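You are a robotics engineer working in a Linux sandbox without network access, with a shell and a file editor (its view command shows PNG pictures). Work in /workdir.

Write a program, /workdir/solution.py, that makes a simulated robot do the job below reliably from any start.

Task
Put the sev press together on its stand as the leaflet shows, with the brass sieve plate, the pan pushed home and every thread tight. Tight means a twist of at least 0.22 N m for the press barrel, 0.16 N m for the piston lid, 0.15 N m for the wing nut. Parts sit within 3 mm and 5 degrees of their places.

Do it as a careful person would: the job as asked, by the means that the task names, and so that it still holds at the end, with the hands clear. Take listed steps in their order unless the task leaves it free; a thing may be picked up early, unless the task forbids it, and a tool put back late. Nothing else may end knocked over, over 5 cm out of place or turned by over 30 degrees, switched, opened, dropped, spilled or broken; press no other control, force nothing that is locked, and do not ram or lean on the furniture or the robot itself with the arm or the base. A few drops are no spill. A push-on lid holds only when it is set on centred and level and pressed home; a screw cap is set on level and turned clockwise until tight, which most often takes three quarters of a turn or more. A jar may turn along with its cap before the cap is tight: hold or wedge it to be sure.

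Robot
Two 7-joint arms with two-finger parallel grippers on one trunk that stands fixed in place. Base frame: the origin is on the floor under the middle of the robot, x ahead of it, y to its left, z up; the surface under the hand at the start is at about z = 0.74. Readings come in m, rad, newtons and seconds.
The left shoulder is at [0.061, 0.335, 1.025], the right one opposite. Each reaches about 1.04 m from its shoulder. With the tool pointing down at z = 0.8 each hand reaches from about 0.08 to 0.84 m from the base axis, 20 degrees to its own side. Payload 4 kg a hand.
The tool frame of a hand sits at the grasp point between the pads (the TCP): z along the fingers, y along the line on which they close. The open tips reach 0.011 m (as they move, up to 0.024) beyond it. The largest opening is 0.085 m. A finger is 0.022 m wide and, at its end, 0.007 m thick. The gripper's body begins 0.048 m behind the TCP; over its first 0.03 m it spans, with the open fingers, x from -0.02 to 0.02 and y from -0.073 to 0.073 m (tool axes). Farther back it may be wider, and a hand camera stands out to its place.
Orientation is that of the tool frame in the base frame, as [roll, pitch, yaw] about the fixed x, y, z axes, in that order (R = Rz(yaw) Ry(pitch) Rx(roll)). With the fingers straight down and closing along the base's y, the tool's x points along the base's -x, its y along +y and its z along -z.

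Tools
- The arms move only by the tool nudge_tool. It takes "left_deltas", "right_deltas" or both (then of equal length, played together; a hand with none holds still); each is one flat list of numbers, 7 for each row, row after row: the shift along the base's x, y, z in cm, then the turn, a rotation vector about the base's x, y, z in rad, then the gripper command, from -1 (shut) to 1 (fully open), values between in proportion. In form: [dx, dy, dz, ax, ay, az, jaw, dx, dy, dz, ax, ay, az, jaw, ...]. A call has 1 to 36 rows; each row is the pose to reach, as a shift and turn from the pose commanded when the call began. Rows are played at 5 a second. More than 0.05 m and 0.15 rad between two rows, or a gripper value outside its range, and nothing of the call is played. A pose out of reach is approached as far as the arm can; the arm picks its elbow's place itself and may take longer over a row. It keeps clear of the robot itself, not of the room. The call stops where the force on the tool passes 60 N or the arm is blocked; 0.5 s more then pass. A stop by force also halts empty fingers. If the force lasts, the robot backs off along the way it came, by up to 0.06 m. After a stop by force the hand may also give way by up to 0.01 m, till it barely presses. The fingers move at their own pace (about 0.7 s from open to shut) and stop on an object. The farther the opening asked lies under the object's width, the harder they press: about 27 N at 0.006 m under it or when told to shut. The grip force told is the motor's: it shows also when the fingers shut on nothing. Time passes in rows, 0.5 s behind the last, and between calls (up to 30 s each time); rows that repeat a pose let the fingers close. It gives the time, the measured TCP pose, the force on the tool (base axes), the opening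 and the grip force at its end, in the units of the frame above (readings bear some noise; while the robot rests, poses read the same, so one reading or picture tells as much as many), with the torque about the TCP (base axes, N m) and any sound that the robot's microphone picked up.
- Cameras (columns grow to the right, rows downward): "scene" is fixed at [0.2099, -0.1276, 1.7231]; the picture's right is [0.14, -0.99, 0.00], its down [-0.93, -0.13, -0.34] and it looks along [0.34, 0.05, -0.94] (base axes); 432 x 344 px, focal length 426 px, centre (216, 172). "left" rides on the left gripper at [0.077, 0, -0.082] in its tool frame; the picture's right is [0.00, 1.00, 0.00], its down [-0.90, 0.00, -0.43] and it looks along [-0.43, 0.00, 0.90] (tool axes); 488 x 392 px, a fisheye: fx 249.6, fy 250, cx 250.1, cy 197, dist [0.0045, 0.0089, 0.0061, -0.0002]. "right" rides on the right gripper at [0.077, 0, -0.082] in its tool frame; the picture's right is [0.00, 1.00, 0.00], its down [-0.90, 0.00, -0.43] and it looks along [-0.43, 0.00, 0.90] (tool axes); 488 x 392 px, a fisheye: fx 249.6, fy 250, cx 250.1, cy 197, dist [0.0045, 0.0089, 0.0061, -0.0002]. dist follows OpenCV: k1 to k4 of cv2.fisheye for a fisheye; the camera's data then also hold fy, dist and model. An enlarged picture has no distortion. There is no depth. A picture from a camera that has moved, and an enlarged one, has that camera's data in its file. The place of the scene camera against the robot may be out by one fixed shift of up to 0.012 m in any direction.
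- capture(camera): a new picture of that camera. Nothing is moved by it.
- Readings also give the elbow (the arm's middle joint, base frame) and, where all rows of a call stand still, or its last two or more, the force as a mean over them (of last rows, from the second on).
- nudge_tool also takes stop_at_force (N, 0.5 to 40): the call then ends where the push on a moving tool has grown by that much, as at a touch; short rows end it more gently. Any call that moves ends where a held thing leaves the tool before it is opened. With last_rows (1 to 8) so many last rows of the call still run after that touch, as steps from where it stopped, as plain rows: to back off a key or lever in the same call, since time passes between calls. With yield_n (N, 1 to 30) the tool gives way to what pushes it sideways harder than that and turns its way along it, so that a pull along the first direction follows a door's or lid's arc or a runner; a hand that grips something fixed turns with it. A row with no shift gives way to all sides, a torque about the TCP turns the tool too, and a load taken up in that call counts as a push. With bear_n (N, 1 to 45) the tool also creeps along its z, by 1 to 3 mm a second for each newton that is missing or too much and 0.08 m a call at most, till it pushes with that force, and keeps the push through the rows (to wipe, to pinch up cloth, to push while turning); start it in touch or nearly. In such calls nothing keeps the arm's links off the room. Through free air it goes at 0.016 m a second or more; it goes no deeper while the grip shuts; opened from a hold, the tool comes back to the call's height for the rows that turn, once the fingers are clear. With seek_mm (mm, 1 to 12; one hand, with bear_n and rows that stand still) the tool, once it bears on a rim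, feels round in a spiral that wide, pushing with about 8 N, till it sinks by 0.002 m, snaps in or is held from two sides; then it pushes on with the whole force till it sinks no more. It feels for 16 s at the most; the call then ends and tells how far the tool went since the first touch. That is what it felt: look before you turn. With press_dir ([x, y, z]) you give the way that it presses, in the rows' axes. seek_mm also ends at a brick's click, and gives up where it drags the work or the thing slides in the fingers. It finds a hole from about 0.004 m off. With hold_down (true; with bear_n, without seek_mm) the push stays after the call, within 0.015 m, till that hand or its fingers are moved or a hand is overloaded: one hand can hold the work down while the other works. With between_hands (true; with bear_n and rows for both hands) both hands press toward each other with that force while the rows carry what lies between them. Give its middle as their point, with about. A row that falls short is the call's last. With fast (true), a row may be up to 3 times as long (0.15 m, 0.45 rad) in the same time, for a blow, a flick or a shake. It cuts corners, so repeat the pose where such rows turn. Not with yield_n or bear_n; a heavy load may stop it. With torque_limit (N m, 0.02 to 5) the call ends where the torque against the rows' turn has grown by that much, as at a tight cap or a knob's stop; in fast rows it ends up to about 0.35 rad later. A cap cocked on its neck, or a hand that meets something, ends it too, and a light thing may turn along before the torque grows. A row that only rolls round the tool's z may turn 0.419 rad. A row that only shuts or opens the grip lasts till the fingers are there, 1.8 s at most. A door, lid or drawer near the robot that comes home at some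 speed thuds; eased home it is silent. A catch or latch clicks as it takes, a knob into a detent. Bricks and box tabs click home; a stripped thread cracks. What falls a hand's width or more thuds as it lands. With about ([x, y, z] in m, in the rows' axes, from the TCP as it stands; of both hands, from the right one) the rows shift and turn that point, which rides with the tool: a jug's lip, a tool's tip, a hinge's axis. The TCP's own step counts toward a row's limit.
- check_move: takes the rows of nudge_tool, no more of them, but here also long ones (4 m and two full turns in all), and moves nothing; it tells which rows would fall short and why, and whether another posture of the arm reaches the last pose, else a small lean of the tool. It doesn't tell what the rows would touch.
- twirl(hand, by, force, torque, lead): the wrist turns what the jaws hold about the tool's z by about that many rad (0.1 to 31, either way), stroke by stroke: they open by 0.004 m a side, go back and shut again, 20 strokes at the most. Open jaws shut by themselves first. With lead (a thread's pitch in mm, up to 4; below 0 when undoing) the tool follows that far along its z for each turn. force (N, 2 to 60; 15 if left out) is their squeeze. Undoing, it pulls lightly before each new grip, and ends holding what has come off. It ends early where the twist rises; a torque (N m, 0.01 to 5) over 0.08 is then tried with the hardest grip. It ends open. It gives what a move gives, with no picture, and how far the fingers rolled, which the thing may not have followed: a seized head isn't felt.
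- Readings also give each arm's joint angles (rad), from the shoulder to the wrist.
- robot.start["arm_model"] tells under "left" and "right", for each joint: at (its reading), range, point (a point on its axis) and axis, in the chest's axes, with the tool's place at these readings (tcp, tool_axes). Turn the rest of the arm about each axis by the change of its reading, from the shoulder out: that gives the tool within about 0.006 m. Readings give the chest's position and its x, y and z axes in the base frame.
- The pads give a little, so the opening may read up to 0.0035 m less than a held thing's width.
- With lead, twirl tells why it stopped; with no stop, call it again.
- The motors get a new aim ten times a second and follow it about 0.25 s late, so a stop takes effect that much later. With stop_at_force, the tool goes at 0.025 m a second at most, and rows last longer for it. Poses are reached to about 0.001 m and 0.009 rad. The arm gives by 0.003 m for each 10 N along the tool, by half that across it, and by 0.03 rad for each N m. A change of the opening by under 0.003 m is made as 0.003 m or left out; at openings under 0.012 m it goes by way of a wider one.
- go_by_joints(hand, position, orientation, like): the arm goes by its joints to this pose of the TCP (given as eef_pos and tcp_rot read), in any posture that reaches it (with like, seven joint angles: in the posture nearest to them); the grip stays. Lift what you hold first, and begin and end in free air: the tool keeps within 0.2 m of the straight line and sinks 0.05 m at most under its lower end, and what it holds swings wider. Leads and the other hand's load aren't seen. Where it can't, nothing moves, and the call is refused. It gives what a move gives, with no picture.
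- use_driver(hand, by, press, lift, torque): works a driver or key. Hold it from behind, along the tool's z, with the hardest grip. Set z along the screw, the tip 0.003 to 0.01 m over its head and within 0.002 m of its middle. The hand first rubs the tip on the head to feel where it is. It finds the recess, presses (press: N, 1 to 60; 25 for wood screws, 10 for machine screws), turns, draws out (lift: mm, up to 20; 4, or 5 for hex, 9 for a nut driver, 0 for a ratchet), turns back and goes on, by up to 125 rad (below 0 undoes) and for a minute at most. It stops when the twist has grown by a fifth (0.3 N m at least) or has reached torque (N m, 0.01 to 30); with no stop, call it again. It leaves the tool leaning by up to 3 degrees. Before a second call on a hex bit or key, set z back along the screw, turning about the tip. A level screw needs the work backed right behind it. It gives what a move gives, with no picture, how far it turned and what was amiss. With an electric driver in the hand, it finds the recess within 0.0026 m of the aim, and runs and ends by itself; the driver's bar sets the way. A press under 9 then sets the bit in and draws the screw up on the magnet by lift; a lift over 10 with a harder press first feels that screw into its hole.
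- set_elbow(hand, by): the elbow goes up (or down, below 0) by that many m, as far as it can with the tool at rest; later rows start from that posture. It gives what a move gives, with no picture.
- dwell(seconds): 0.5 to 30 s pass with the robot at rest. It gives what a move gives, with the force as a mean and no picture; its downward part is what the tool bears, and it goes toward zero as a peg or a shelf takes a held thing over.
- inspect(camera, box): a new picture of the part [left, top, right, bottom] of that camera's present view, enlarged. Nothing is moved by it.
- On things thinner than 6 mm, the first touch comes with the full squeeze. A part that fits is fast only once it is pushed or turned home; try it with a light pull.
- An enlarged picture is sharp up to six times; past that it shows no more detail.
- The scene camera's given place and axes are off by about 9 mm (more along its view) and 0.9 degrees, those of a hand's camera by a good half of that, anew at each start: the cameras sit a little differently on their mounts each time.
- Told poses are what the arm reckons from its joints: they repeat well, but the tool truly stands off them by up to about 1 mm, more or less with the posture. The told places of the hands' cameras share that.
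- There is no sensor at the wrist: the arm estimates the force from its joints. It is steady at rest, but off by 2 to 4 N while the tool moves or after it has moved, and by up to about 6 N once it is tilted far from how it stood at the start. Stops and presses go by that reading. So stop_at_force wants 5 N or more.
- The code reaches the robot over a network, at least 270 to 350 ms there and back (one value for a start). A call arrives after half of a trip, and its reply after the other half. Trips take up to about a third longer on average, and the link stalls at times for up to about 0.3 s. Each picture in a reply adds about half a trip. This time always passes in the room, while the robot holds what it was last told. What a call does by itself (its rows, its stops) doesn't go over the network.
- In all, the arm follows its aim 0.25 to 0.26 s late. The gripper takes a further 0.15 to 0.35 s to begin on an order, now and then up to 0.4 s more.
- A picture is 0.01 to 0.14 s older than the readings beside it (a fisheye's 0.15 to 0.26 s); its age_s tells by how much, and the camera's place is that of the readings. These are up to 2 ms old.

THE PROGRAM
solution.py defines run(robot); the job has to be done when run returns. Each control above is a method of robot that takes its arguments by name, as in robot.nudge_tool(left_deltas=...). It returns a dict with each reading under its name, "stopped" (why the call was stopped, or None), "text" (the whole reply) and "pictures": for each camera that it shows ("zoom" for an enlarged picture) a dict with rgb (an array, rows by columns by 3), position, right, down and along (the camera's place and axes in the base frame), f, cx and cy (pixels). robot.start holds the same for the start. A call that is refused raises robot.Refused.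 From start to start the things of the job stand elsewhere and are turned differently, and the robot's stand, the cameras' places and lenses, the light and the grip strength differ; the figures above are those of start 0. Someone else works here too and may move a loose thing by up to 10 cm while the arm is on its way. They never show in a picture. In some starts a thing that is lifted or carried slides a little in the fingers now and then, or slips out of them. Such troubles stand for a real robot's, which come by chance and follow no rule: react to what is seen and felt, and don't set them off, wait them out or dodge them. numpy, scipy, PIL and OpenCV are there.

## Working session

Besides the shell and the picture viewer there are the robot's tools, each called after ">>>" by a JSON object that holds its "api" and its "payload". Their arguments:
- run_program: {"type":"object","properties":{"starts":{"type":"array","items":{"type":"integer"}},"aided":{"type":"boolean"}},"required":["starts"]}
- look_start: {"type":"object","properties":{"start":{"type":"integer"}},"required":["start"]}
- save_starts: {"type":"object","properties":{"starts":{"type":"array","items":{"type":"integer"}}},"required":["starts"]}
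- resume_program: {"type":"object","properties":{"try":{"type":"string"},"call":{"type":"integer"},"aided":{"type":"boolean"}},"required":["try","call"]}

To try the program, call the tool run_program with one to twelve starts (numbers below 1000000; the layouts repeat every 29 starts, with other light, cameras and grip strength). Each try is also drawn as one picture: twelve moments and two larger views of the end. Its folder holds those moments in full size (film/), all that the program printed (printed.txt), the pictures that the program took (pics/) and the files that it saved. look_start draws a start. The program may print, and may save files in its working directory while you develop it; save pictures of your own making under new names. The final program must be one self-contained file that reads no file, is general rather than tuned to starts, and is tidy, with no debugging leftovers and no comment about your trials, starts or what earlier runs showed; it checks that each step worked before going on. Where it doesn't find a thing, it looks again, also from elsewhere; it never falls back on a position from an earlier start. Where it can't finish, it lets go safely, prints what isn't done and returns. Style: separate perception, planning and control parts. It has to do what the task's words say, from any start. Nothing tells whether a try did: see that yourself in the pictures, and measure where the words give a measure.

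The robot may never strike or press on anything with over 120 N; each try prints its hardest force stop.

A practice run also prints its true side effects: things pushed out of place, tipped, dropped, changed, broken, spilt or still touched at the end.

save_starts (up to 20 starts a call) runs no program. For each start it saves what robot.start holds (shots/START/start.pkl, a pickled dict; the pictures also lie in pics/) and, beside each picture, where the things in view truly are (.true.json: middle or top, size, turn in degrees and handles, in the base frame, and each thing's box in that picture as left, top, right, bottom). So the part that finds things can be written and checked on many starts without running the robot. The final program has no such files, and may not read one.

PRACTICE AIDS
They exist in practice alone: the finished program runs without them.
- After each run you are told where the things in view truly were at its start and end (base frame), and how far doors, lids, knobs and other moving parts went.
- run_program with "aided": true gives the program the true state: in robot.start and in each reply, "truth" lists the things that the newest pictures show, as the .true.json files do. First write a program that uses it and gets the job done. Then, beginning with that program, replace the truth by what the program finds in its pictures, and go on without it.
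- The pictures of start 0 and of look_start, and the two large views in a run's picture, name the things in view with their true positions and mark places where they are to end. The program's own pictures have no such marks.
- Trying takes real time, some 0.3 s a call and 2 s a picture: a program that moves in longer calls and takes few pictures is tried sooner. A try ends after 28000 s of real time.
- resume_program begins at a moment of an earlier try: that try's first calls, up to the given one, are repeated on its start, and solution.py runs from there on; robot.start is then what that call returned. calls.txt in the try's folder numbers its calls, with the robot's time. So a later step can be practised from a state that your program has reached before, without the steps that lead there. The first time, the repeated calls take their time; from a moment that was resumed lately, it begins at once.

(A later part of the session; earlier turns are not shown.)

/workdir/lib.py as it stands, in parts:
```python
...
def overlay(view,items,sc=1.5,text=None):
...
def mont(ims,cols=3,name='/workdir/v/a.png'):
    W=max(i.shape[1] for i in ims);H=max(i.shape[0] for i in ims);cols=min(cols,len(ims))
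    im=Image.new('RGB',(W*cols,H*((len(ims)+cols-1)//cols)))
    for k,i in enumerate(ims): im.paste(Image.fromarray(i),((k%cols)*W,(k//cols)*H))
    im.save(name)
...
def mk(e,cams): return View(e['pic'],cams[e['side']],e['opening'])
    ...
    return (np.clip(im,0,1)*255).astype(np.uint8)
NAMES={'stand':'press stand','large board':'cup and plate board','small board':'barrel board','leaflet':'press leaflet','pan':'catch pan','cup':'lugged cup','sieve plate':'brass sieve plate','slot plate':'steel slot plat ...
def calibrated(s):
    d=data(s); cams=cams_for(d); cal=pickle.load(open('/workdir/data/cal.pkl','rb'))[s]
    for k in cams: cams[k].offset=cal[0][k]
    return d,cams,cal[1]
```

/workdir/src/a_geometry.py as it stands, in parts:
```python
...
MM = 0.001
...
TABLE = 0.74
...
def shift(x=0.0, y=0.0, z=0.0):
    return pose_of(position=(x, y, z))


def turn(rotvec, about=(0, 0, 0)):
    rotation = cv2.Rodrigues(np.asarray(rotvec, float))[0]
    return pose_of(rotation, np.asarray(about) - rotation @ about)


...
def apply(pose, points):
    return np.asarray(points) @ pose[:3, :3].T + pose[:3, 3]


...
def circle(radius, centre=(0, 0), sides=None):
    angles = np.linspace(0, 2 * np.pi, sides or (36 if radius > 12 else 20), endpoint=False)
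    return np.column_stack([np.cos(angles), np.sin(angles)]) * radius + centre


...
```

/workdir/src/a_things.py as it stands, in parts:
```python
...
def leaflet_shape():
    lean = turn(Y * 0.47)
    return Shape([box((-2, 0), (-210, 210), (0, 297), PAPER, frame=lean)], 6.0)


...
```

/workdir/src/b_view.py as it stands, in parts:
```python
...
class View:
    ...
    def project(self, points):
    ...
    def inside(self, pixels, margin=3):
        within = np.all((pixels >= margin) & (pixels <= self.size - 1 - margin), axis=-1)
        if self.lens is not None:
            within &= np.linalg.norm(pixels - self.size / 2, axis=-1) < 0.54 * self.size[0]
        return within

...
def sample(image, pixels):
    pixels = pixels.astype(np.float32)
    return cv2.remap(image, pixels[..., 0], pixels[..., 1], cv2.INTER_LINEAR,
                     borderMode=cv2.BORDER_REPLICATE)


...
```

View /workdir/v/a.png

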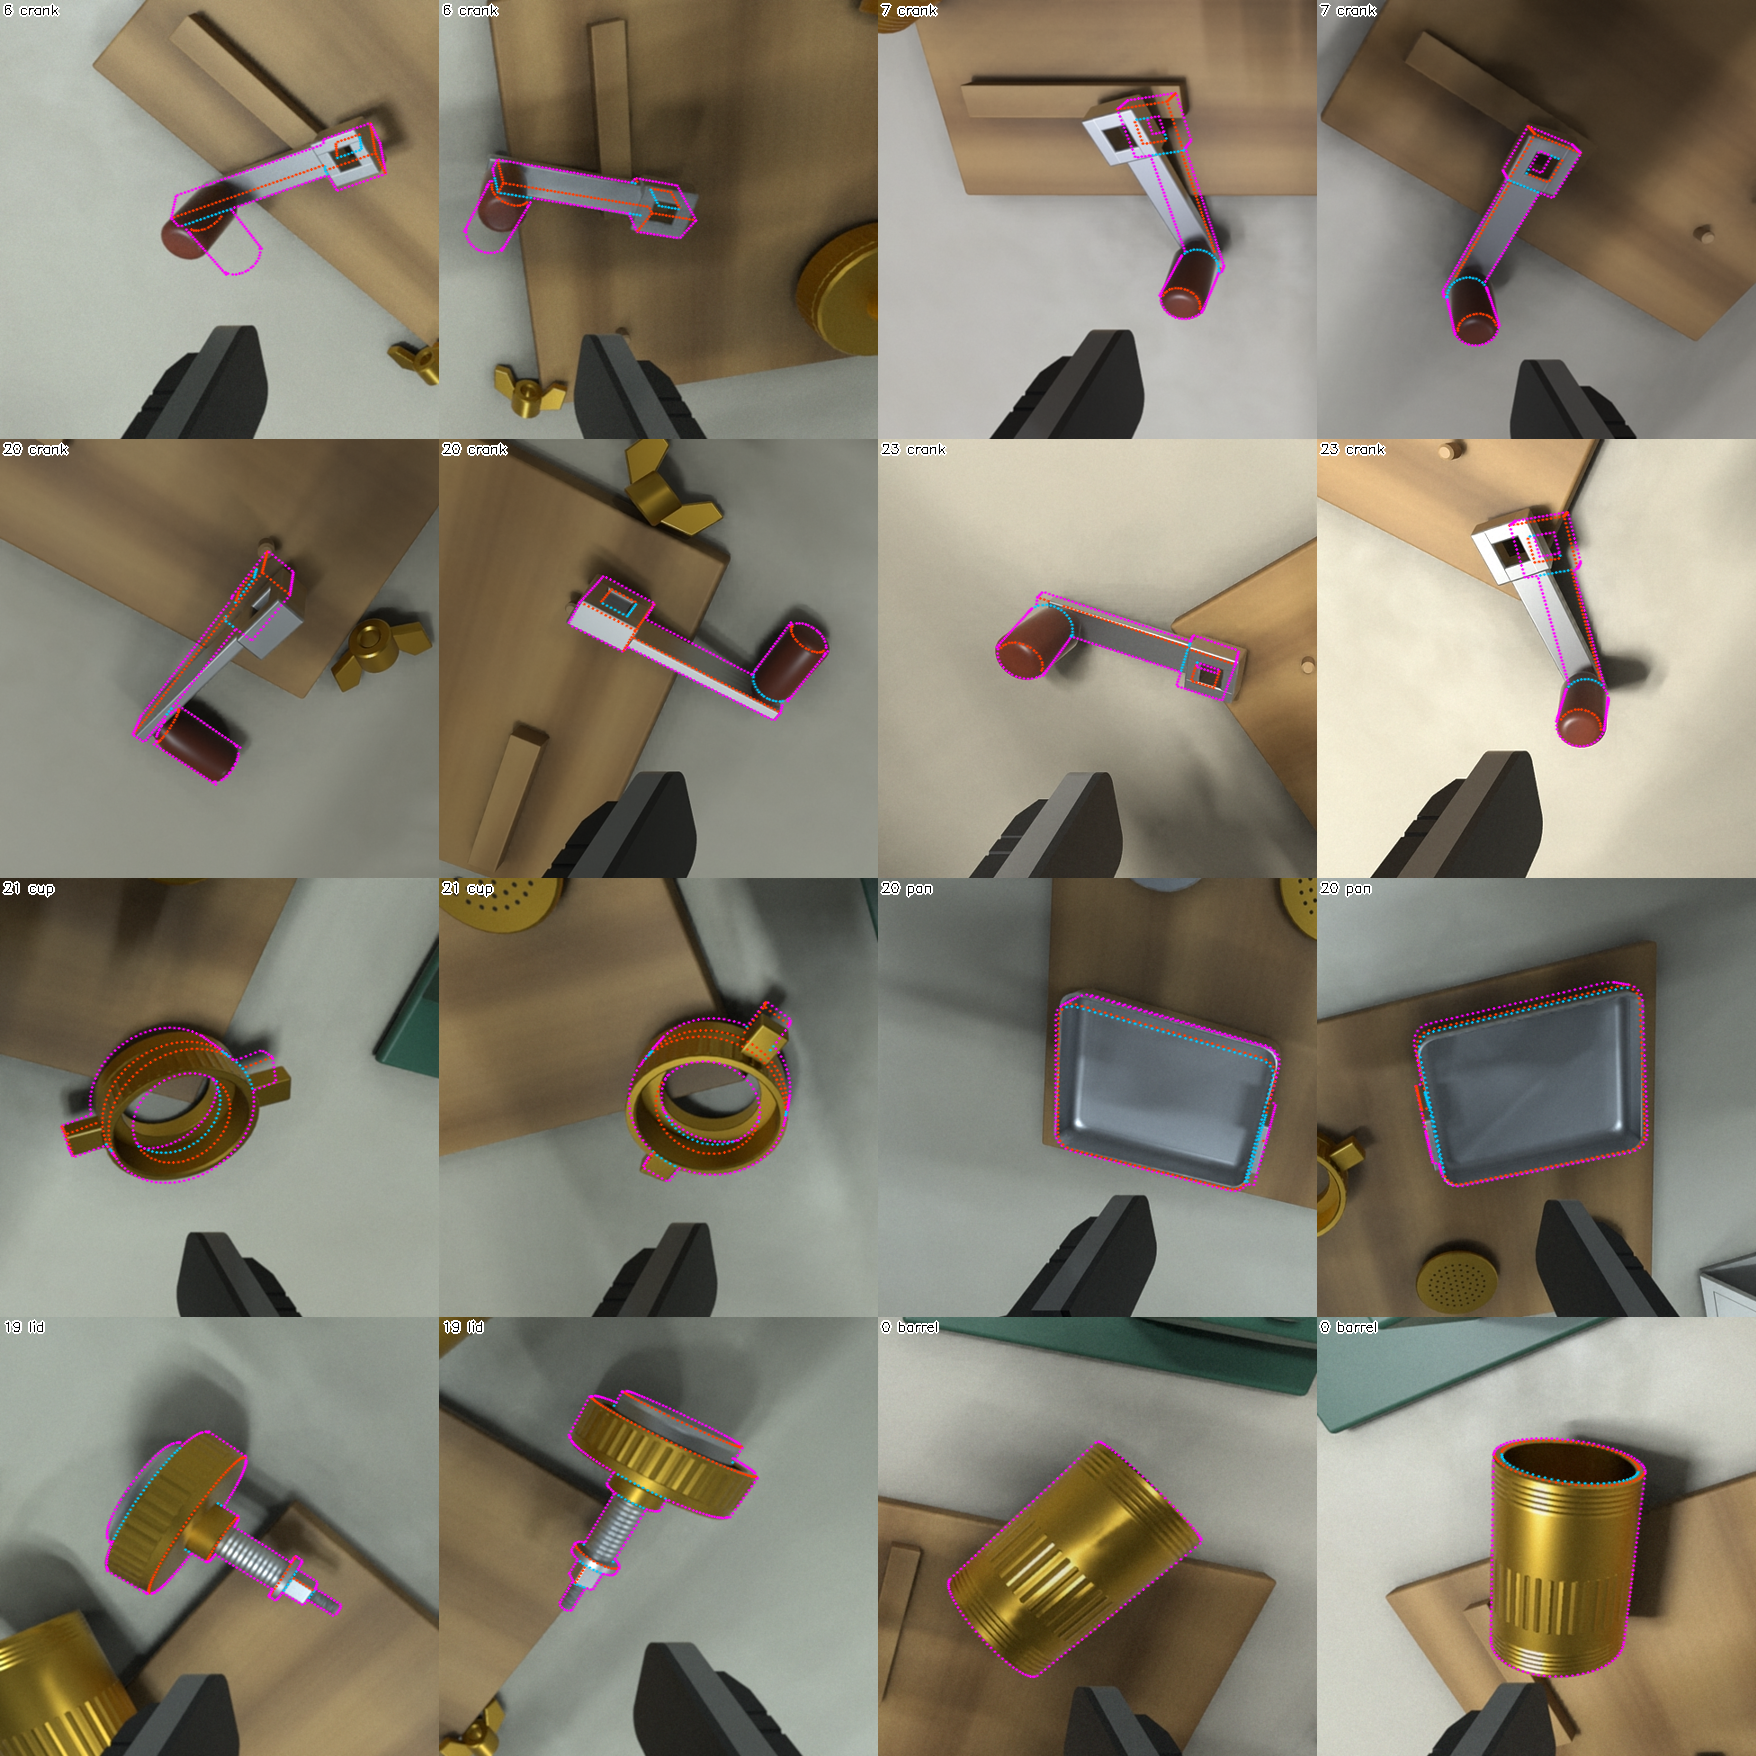

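```bash
cd /workdir && python3 - <<'E'
from lib import *
ims=[]
for s,n in ((6,'crank'),(7,'crank'),(20,'crank'),(0,'wing nut')):
    d,cams,sp=calibrated(s); tr=d['truth']['barrel board']
    B=shift(*tr['centre'][:2],0.757)@turn(Z*np.radians(tr['yaw']+90))
    g=np.stack(np.meshgrid(np.arange(-110,110,.5),-np.arange(-110,110,.5)),-1)*MM
    P=apply(B,np.concatenate([g,0*g[...,:1]],-1))
    v=mk([x for x in d['views'] if x['tag']==NAMES[n]][0],cams)
    px=v.project(P); im=sample(v.raw,px)*v.inside(px)[...,None].astype(np.uint8)
    im=np.ascontiguousarray(im)
    for k in range(-100,101,20):
        u=int((k+110)*2); cv2.line(im,(u,0),(u,6),(255,0,0)); cv2.putText(im,str(k),(u-10,18),0,.33,(255,0,0)); cv2.putText(im,str(-k),(0,u+4),0,.33,(255,0,0))
        for j in range(-100,101,20): cv2.circle(im,(u,int((j+110)*2)),1,(255,0,0),-1)
    ims.append(im)
for s in (4,6,18,17):
    d,cams,sp=calibrated(s); tr=d['truth'].get('press leaflet'); v=mk([x for x in d['views'] if x['tag']=='survey'][1],cams)
    items=[(leaflet_shape(),shift(*tr['centre'][:2],TABLE)@turn(Z*np.radians(tr['yaw']+90))@shift(-0.0965))] if tr else []
    ims.append(overlay(v,items,0.9))
mont(ims,4)
E
```

```text
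(no output)
```

View /workdir/v/a.png

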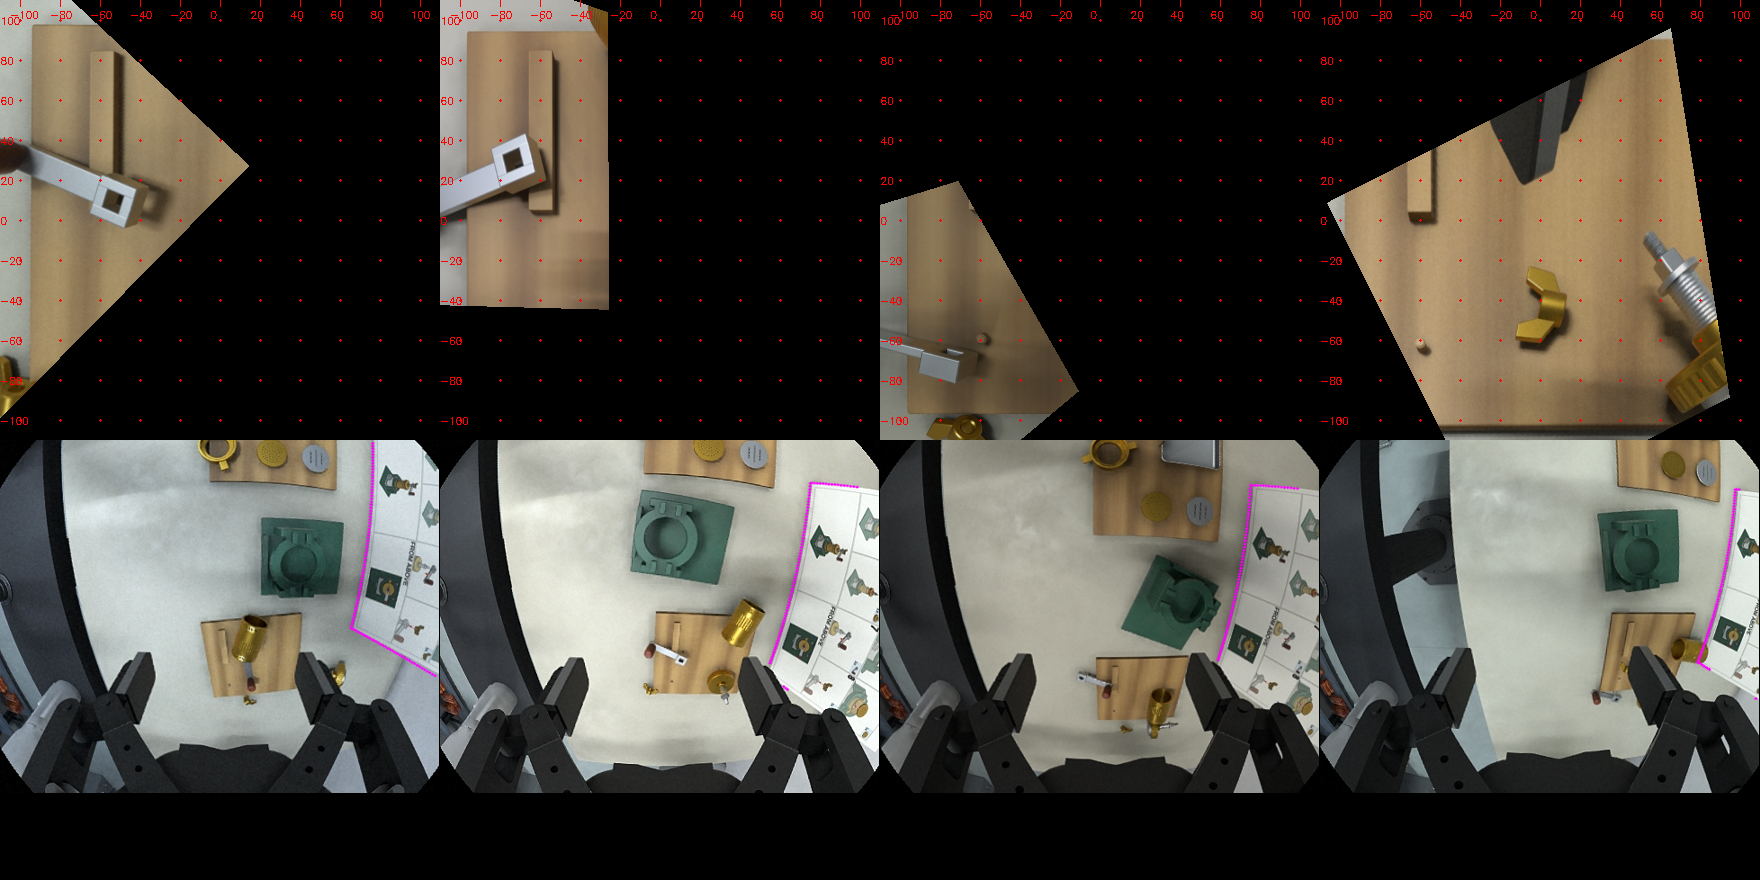

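```bash
cd /workdir; ls; wc -l src/*.py; cat src/a_geometry.py src/a_things.py
```

```text
__pycache__
build.py
cal0.pkl
data
dev.py
lib.py
lst.py
m1.py
m2.py
m3.py
m4.py
measure.py
mont.py
o1.txt
o2.txt
pics
runs
shots
solution.py
src
start0
t1.py
t2.py
t3.py
truth.py
v
x
  266 src/a_geometry.py
  159 src/a_things.py
  352 src/b_view.py
  151 src/c_reach.py
   91 src/d_arm.py
 1019 total
"""Assembles the sev press: pan, cup, sieve plate, barrel, lid, crank and wing nut on the stand.

The file has five parts: geometry (shapes of the things and the hand), perception (poses from
pictures), planning (reach, clearance, grasps), control (arm moves) and the job itself.
Poses are 4 x 4 matrices in the base frame. Shapes are written in mm; all else is in m.
"""
import functools
import itertools
from dataclasses import dataclass, field

import cv2
import numpy as np
from scipy.spatial.transform import Rotation

# ======================================================================================
# Geometry
# ======================================================================================

MM = 0.001
X, Y, Z = np.eye(3)
TABLE = 0.74
WIDEST = 0.085
MOUNT = np.array([[0, -0.90254, -0.43061, 0.077], [1, 0, 0, 0], [0, -0.43061, 0.90254, -0.082], [0, 0, 0, 1]])
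DOWN = np.diag([-1.0, 1.0, -1.0, 1.0])
BRASS, STEEL, GREEN, RED, WOOD, BLACK, PAPER = range(7)


def unit(v):
    v = np.asarray(v, float)
    return v / np.maximum(np.linalg.norm(v, axis=-1, keepdims=True), 1e-12)


def wrap(angle, period=2 * np.pi):
    return (angle + period / 2) % period - period / 2


def pose_of(rotation=None, position=(0, 0, 0)):
    pose = np.eye(4)
    if rotation is not None:
        pose[:3, :3] = rotation
    pose[:3, 3] = position
    return pose


def shift(x=0.0, y=0.0, z=0.0):
    return pose_of(position=(x, y, z))


def turn(rotvec, about=(0, 0, 0)):
    rotation = cv2.Rodrigues(np.asarray(rotvec, float))[0]
    return pose_of(rotation, np.asarray(about) - rotation @ about)


def inverse(pose):
    return pose_of(pose[:3, :3].T, -pose[:3, :3].T @ pose[:3, 3])


def apply(pose, points):
    return np.asarray(points) @ pose[:3, :3].T + pose[:3, 3]


def rotvec_between(start, end):
    """The turn, about base axes, that takes one pose's axes to the other's."""
    return Rotation.from_matrix(end[:3, :3] @ start[:3, :3].T).as_rotvec()


def swing(a, b):
    """The shortest turn that takes direction a to direction b."""
    normal = np.cross(a, b)
    return unit(normal) * angle_between(a, b)


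def angle_between(a, b):
    return float(np.arctan2(np.linalg.norm(np.cross(a, b)), np.dot(a, b)))


def heading(vector):
    return float(np.arctan2(vector[1], vector[0]))


def level(angle):
    return np.array([np.cos(angle), np.sin(angle), 0.0])


def circle(radius, centre=(0, 0), sides=None):
    angles = np.linspace(0, 2 * np.pi, sides or (36 if radius > 12 else 20), endpoint=False)
    return np.column_stack([np.cos(angles), np.sin(angles)]) * radius + centre


def rectangle(x, y, corner=0.0):
    centres = [(x[1] - corner, y[1] - corner), (x[0] + corner, y[1] - corner),
               (x[0] + corner, y[0] + corner), (x[1] - corner, y[0] + corner)]
    arc = np.linspace(0, np.pi / 2, 5) if corner else [0.0]
    return np.array([centre + corner * level(k * np.pi / 2 + a)[:2]
                     for k, centre in enumerate(centres) for a in arc])


class Prism:
    """A convex outline (counter-clockwise, mm) drawn out along z, with an optional hole."""

    def __init__(self, outline, z, material, hole=None, rounding=0.4, frame=None):
        self.outline = np.asarray(outline, float) * MM
        self.hole = None if hole is None else np.asarray(hole, float) * MM
        self.z = np.asarray(z, float) * MM
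        self.material = material
        self.rounding = rounding * MM
        self.frame = np.eye(4) if frame is None else frame
        caps = np.array([[0, 0, -1, -self.z[0]], [0, 0, 1, self.z[1]]])
        self.planes = self._placed(np.vstack([self._sides(self.outline), caps]))
        self.hole_planes = None if hole is None else self._placed(self._sides(self.hole))
        self.corners = apply(self.frame, [[*p, z] for z in self.z for p in self.outline])

    @staticmethod
    def _sides(outline):
        along = unit(np.roll(outline, -1, axis=0) - outline)
        normals = np.column_stack([along[:, 1], -along[:, 0], np.zeros(len(along))])
        return np.column_stack([normals, np.sum(normals[:, :2] * outline, axis=1)])

    def _placed(self, planes):
        normals = planes[:, :3] @ self.frame[:3, :3].T
        return np.column_stack([normals, planes[:, 3] + normals @ self.frame[:3, 3]])

    def distance(self, points):
        """A lower bound of each point's distance from the body; negative inside."""
        gap = (points @ self.planes[:, :3].T - self.planes[:, 3]).max(axis=1)
        if self.hole is None:
            return gap
        inner = (points @ self.hole_planes[:, :3].T - self.hole_planes[:, 3]).max(axis=1)
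        return np.maximum(gap, -inner)

    def entry(self, eye, rays):
        """How far each ray from the eye runs before it meets the body (inf for a miss)."""
        near, far = self._span(self.planes, eye, rays)
        if self.hole is not None:
            hole_near, hole_far = self._span(self.hole_planes, eye, rays)
            near = np.where((hole_near <= near) & (near < hole_far), hole_far, near)
        return np.where((near < far) & (far > 0), near, np.inf)

    @staticmethod
    def _span(planes, eye, rays):
        rate = rays @ planes[:, :3].T + 1e-12
        reach = (planes[:, 3] - planes[:, :3] @ eye) / rate
        return (np.where(rate < 0, reach, -np.inf).max(axis=1),
                np.where(rate > 0, reach, np.inf).min(axis=1))

    def edges(self, step):
        """Samples along all edges: point, tangent and the normals of the two faces."""
        rows = []
        heights = self.z[0] + self._spread(self.z[1] - self.z[0], step)
        for outline, sign in ((self.outline, 1), (self.hole, -1)):
            if outline is None:
                continue
            normals = sign * self._sides(outline)[:, :3]
            legs = np.roll(outline, -1, axis=0) - outline
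            ends = np.cumsum(np.linalg.norm(legs, axis=1))
            for run in self._spread(ends[-1], step):
                k = np.searchsorted(ends, run)
                along = unit(legs[k])
                point = outline[k] + legs[k] - (ends[k] - run) * along
                rows += [[*point, z, *along, 0, *normals[k], *cap]
                         for z, cap in zip(self.z, (-Z, Z))]
            if sign > 0:
                rows += [[*point, z, *Z, *normals[k], *normals[k - 1]]
                         for k, point in enumerate(outline) for z in heights]
        rows = np.array(rows).reshape(-1, 4, 3) @ self.frame[:3, :3].T
        rows[:, 0] += self.frame[:3, 3]
        return rows

    @staticmethod
    def _spread(length, step):
        count = int(length / step + 1.0137)
        return (np.arange(count) + 0.5) * length / count


def box(x, y, z, material, **options):
    return Prism(rectangle(sorted(x), sorted(y)), z, material, **options)


def tube(radius, z, material, bore=0.0, centre=(0, 0), **options):
    hole = circle(bore, centre) if bore else None
    return Prism(circle(radius, centre), z, material, hole, **options)


@dataclass
class Edges:
    """Edge samples of a shape that one eye can see, in the shape's frame."""
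    points: np.ndarray
    across: np.ndarray
    material: np.ndarray
    outline: np.ndarray
    contour: np.ndarray
    index: np.ndarray

    def take(self, chosen):
        return Edges(*(values[chosen] for values in vars(self).values()))


class Shape:
    """A rigid union of prisms."""

    def __init__(self, prisms, step=2.0):
        self.prisms = prisms
        self.step = step * MM
        samples, owners = [], []
        for k, prism in enumerate(prisms):
            rows = prism.edges(self.step)
            buried = np.zeros(len(rows), bool)
            for other in prisms[:k] + prisms[k + 1:]:
                for a, b in ((1, -1), (-1, 1)):
                    probe = rows[:, 0] + 0.15 * MM * (a * rows[:, 2] + b * rows[:, 3])
                    buried |= other.distance(probe) < 0
            samples.append(rows[~buried])
            owners += [k] * len(samples[-1])
        self.points, self.tangents, self.face_a, self.face_b = np.vstack(samples).transpose(1, 0, 2)
        self.material = np.array([prism.material for prism in prisms])[owners]
        self.rounding = np.array([prism.rounding for prism in prisms])[owners, None]
        self.corners = np.vstack([prism.corners for prism in prisms])
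        self.low, self.high = self.corners.min(axis=0), self.corners.max(axis=0)
        self.centre = (self.low + self.high) / 2
        self.radius = np.linalg.norm(self.corners - self.centre, axis=1).max()
        spaced = np.unique(np.round(self.points / (4 * MM)), axis=0, return_index=True)[1]
        self.probes = np.vstack([self.points[spaced], self.corners])

    def distance(self, points):
        return np.min([prism.distance(points) for prism in self.prisms], axis=0)

    def entry(self, eye, rays):
        return np.min([prism.entry(eye, rays) for prism in self.prisms], axis=0)

    def lowest(self, pose):
        return float((self.corners @ pose[2, :3]).min() + pose[2, 3])

    def seen_from(self, eye, every=1):
        """The edges that face the eye and that the shape itself does not hide."""
        rays = self.points - eye
        front_a = np.sum(rays * self.face_a, axis=1) < 0
        front_b = np.sum(rays * self.face_b, axis=1) < 0
        bend = np.sum(self.face_a * self.face_b, axis=1)
        index = np.flatnonzero((front_a != front_b) | (front_a & front_b & (bend < 0.7)))[::every]
        contour = (front_a != front_b)[index]
        outward = self.face_a[index] + self.face_b[index]
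        across = unit(np.cross(self.tangents[index], rays[index]))
        across *= np.where(np.sum(across * outward, axis=1) < 0, -1, 1)[:, None]
        bulge = np.where(contour[:, None], across, unit(outward))
        points = self.points[index] + self.rounding[index] * (bulge - outward / (1 + bend[index, None]))
        probes = self.points[index] + 0.25 * MM * bulge - eye
        depth = np.linalg.norm(probes, axis=1)
        hit = self.entry(eye, probes / depth[:, None])
        edges = Edges(points, across, self.material[index], contour & np.isinf(hit), contour, index)
        return edges.take(hit > depth - 0.3 * MM)




def gap_between(body, other, limit):
    """The distance between two (shape, pose) bodies, or limit if it is at least that."""
    relative = inverse(other[1]) @ body[1]
    apart = np.linalg.norm(apply(relative, body[0].centre) - other[0].centre)
    if apart > body[0].radius + other[0].radius + limit:
        return limit
    for moved, fixed, pose in ((body[0], other[0], relative), (other[0], body[0], inverse(relative))):
        points = apply(pose, moved.probes)
        near = np.all((points > fixed.low - limit) & (points < fixed.high + limit), axis=1)
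        if near.any():
            limit = min(limit, float(fixed.distance(points[near]).min()))
    return limit
def stand_shape():
    prisms = [box((-50, 105), (-70, 70), (3, 7.5), GREEN, rounding=1.2),
              tube(45, (55.7, 66), GREEN, bore=29.4, rounding=0.8),
              box((-48.8, -42.2), (-41.7, 41.7), (7.5, 28.5), GREEN, rounding=1.0)]
    for side in (1, -1):
        prisms += [box((-29.7, 29.7), (side * 42.2, side * 53.7), (7.5, 66), GREEN, rounding=1.2),
                   box((-22.3, 22.3), (side * 36, side * 44), (55.7, 66), GREEN, rounding=1.0)]
        prisms += [box((end * 6.7, end * 14.9), (side * 33, side * 50), (66, 74.1), GREEN, rounding=1.2)
                   for end in (1, -1)]
    return Shape(prisms, 3.0)


def pan_shape():
    inner = rectangle((-48.7, 48.7), (-39.2, 39.2), 7.2)
    return Shape([Prism(rectangle((-50, 50), (-40.5, 40.5), 8.5), (3, 18), STEEL, inner, rounding=0.3),
                  Prism(rectangle((-49, 49), (-39.5, 39.5), 7.5), (0, 3.2), STEEL, rounding=3.0),
                  box((50, 53.4), (-13, 13), (6.4, 42), STEEL)], 2.5)


def cup_shape():
    lugs = [box((side * 27, side * 42.8), (-5.9, 5.9), (10, 17.9), BRASS, rounding=0.6) for side in (1, -1)]
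    return Shape([tube(29.05, (7, 24), BRASS, bore=25.8, rounding=0.8),
                  tube(28.7, (0, 8), BRASS, bore=19)] + lugs)


def plate_shape(material):
    return Shape([tube(24.7, (0, 2.7), material, rounding=0.8)], 1.5)


def barrel_shape():
    return Shape([tube(25, (0, 75), BRASS, bore=22.5, rounding=0.8)])


def board_shape(half, fittings=()):
    return Shape([box((-half, half), (-half, half), (0, 10), WOOD, rounding=1.0), *fittings], 5.0)


def leaflet_shape():
    lean = turn(Y * 0.47)
    return Shape([box((-2, 0), (-210, 210), (0, 297), PAPER, frame=lean)], 6.0)


def lid_shape():
    return Shape([tube(21, (0, 9), STEEL, rounding=1.5),
                  tube(29.7, (5.8, 21.5), BRASS, rounding=1.5),
                  tube(10.1, (21.5, 30.6), BRASS, rounding=0.8),
                  tube(6.1, (30.6, 54.9), STEEL),
                  tube(9, (54.9, 58), STEEL),
                  box((-3.9, 3.9), (-3.9, 3.9), (58, 67.4), STEEL),
                  tube(2.6, (67.4, 79.5), STEEL, rounding=1.0)], 1.5)


def crank_shape():
    hole = rectangle((-4.7, 4.7), (-4.7, 4.7))
    return Shape([box((-9.8, 9.8), (-9.8, 9.8), (0, 11), STEEL, hole=hole),
                  box((9, 69.8), (-6.5, 6.5), (0, 5.2), STEEL),
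                  tube(8.7, (8, 38.3), RED, centre=(62, 0), rounding=4.0)], 1.5)


def nut_shape():
    wing = [(7, 2.4), (17, 8.4), (17.8, 20.8), (11.2, 20.8), (7, 12.4)]
    wings = [Prism(wing, (-2, 2), BRASS, frame=turn(Z * side) @ turn(X * np.pi / 2)) for side in (0, np.pi)]
    return Shape([tube(7.6, (0, 11.7), BRASS, bore=3.1, rounding=0.8)] + wings, 1.0)


@dataclass(eq=False)
class Thing:
    """A thing on the table. folds counts its like turns about z (0: round); tilts are the
    turns from upright in which it can rest; lift is how high above the table it may rest."""
    name: str
    shape: Shape
    colour: int
    folds: int = 1
    tilts: tuple = ()
    lift: float = 0.02
    pose: np.ndarray = None
    fitted: bool = False

    @property
    def body(self):
        return self.shape, self.pose

    @property
    def centre(self):
        return apply(self.pose, self.shape.centre)

    @property
    def upright(self):
        return self.pose[2, 2] > 0.85

    def rests(self):
        """Each way to rest on z = 0 over the origin, with the share of a turn after which it repeats."""
        rests = []
        for tilt in ((0, 0, 0), *self.tilts):
            pose = turn(np.radians(tilt)) @ shift(*-self.shape.centre)
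            turns = 1 if abs(pose[2, 2]) < 0.999 else 1 / self.folds if self.folds else 0
            rests.append((shift(z=-self.shape.lowest(pose)) @ pose, turns))
        return rests

    def turn_between(self, a, b):
        """The least turn between two poses, allowing for the thing's symmetry."""
        tilt = swing(a[:3, 2], b[:3, 2])
        spin = heading((inverse(turn(tilt) @ a) @ b)[:3, 0])
        return np.hypot(np.linalg.norm(tilt), wrap(spin, 2 * np.pi / self.folds) if self.folds else 0)


def press_things():
    return [Thing("stand", stand_shape(), GREEN, lift=0),
            Thing("large board", board_shape(110), WOOD, 4, lift=0),
            Thing("small board", board_shape(100), WOOD, 4, lift=0),
            Thing("leaflet", leaflet_shape(), PAPER, lift=0),
            Thing("pan", pan_shape(), STEEL),
            Thing("cup", cup_shape(), BRASS, 2, ((180, 0, 0), (90, 0, 0))),
            Thing("sieve plate", plate_shape(BRASS), BRASS, 0),
            Thing("slot plate", plate_shape(STEEL), STEEL, 0),
            Thing("barrel", barrel_shape(), BRASS, 0, ((90, 0, 0),)),
            Thing("lid", lid_shape(), BRASS, 0, ((90, 0, 0), (115, 0, 0))),
            Thing("crank", crank_shape(), RED, 1, ((90, 0, 0), (-90, 0, 0))),
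            Thing("wing nut", nut_shape(), BRASS, 2, ((90, 0, 0), (180, 0, 0)))]


def tip_reach(opening):
    """How far the fingertips stand beyond the TCP; they swing forward as they close."""
    return 0.0244 - 0.0572 + np.sqrt(0.0572 ** 2 - (opening / 2 - 0.0051) ** 2)


def pad_prisms(opening):
    half, tip = opening / 2 / MM, tip_reach(opening) / MM
    face = rectangle((-11, 11), (tip - 37.5, tip), 3.0)
    return [Prism(face, sorted((side * half, side * (half + 6.7))), BLACK, frame=turn(X * np.pi / 2), rounding=0.3)
            for side in (1, -1)]


@functools.lru_cache(maxsize=None)
def gripper_shapes(millimetres):
    half, tip = millimetres / 2, tip_reach(millimetres * MM) / MM
    fingers = pad_prisms(millimetres * MM) + [box((-20, 20), (-30, 30), (-85, -48), BLACK)]
    link = [(half + 1, tip - 39), (7, -62), (7, -85), (60 + half / 4, -92 + (42 - half) / 2.2),
            (61 + half / 4, -72 + (42 - half) / 2.2), (half + 33, tip - 38), (half + 14, tip - 36)]
    link = cv2.convexHull(np.float32(link))[:, 0]
    for side in (1, -1):
        fingers += [box((-7.5, 7.5), (side * (half + 6), side * (half + 14)), (tip - 40, tip - 6), BLACK),
                    Prism(link, (-19.5, 19.5), BLACK, frame=turn(Z * side * np.pi / 2) @ turn(X * np.pi / 2))]
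    wrist = [Prism(circle(39, sides=12), (-140, -78), BLACK),
             Prism(circle(48, sides=12), (-330, -140), BLACK),
             box((-60, -36), (-26, 26), (-132, -80), BLACK),
             box((36, 84), (-48, 48), (-172, -135), BLACK),
             box((-17, 17), (-17, 17), (-32, 0), BLACK, frame=shift(0.077, 0, -0.079) @ turn(-Y * 0.445))]
    return Shape(fingers, 6.0), Shape(fingers + wrist, 6.0)


def finger_shape(opening):
    """The part of the hand that its own camera sees."""
    return gripper_shapes(int(round(np.clip(opening, 0, WIDEST) / MM)))[0]


def hand_shape(opening):
    return gripper_shapes(int(round(np.clip(opening, 0, WIDEST) / MM)))[1]
```

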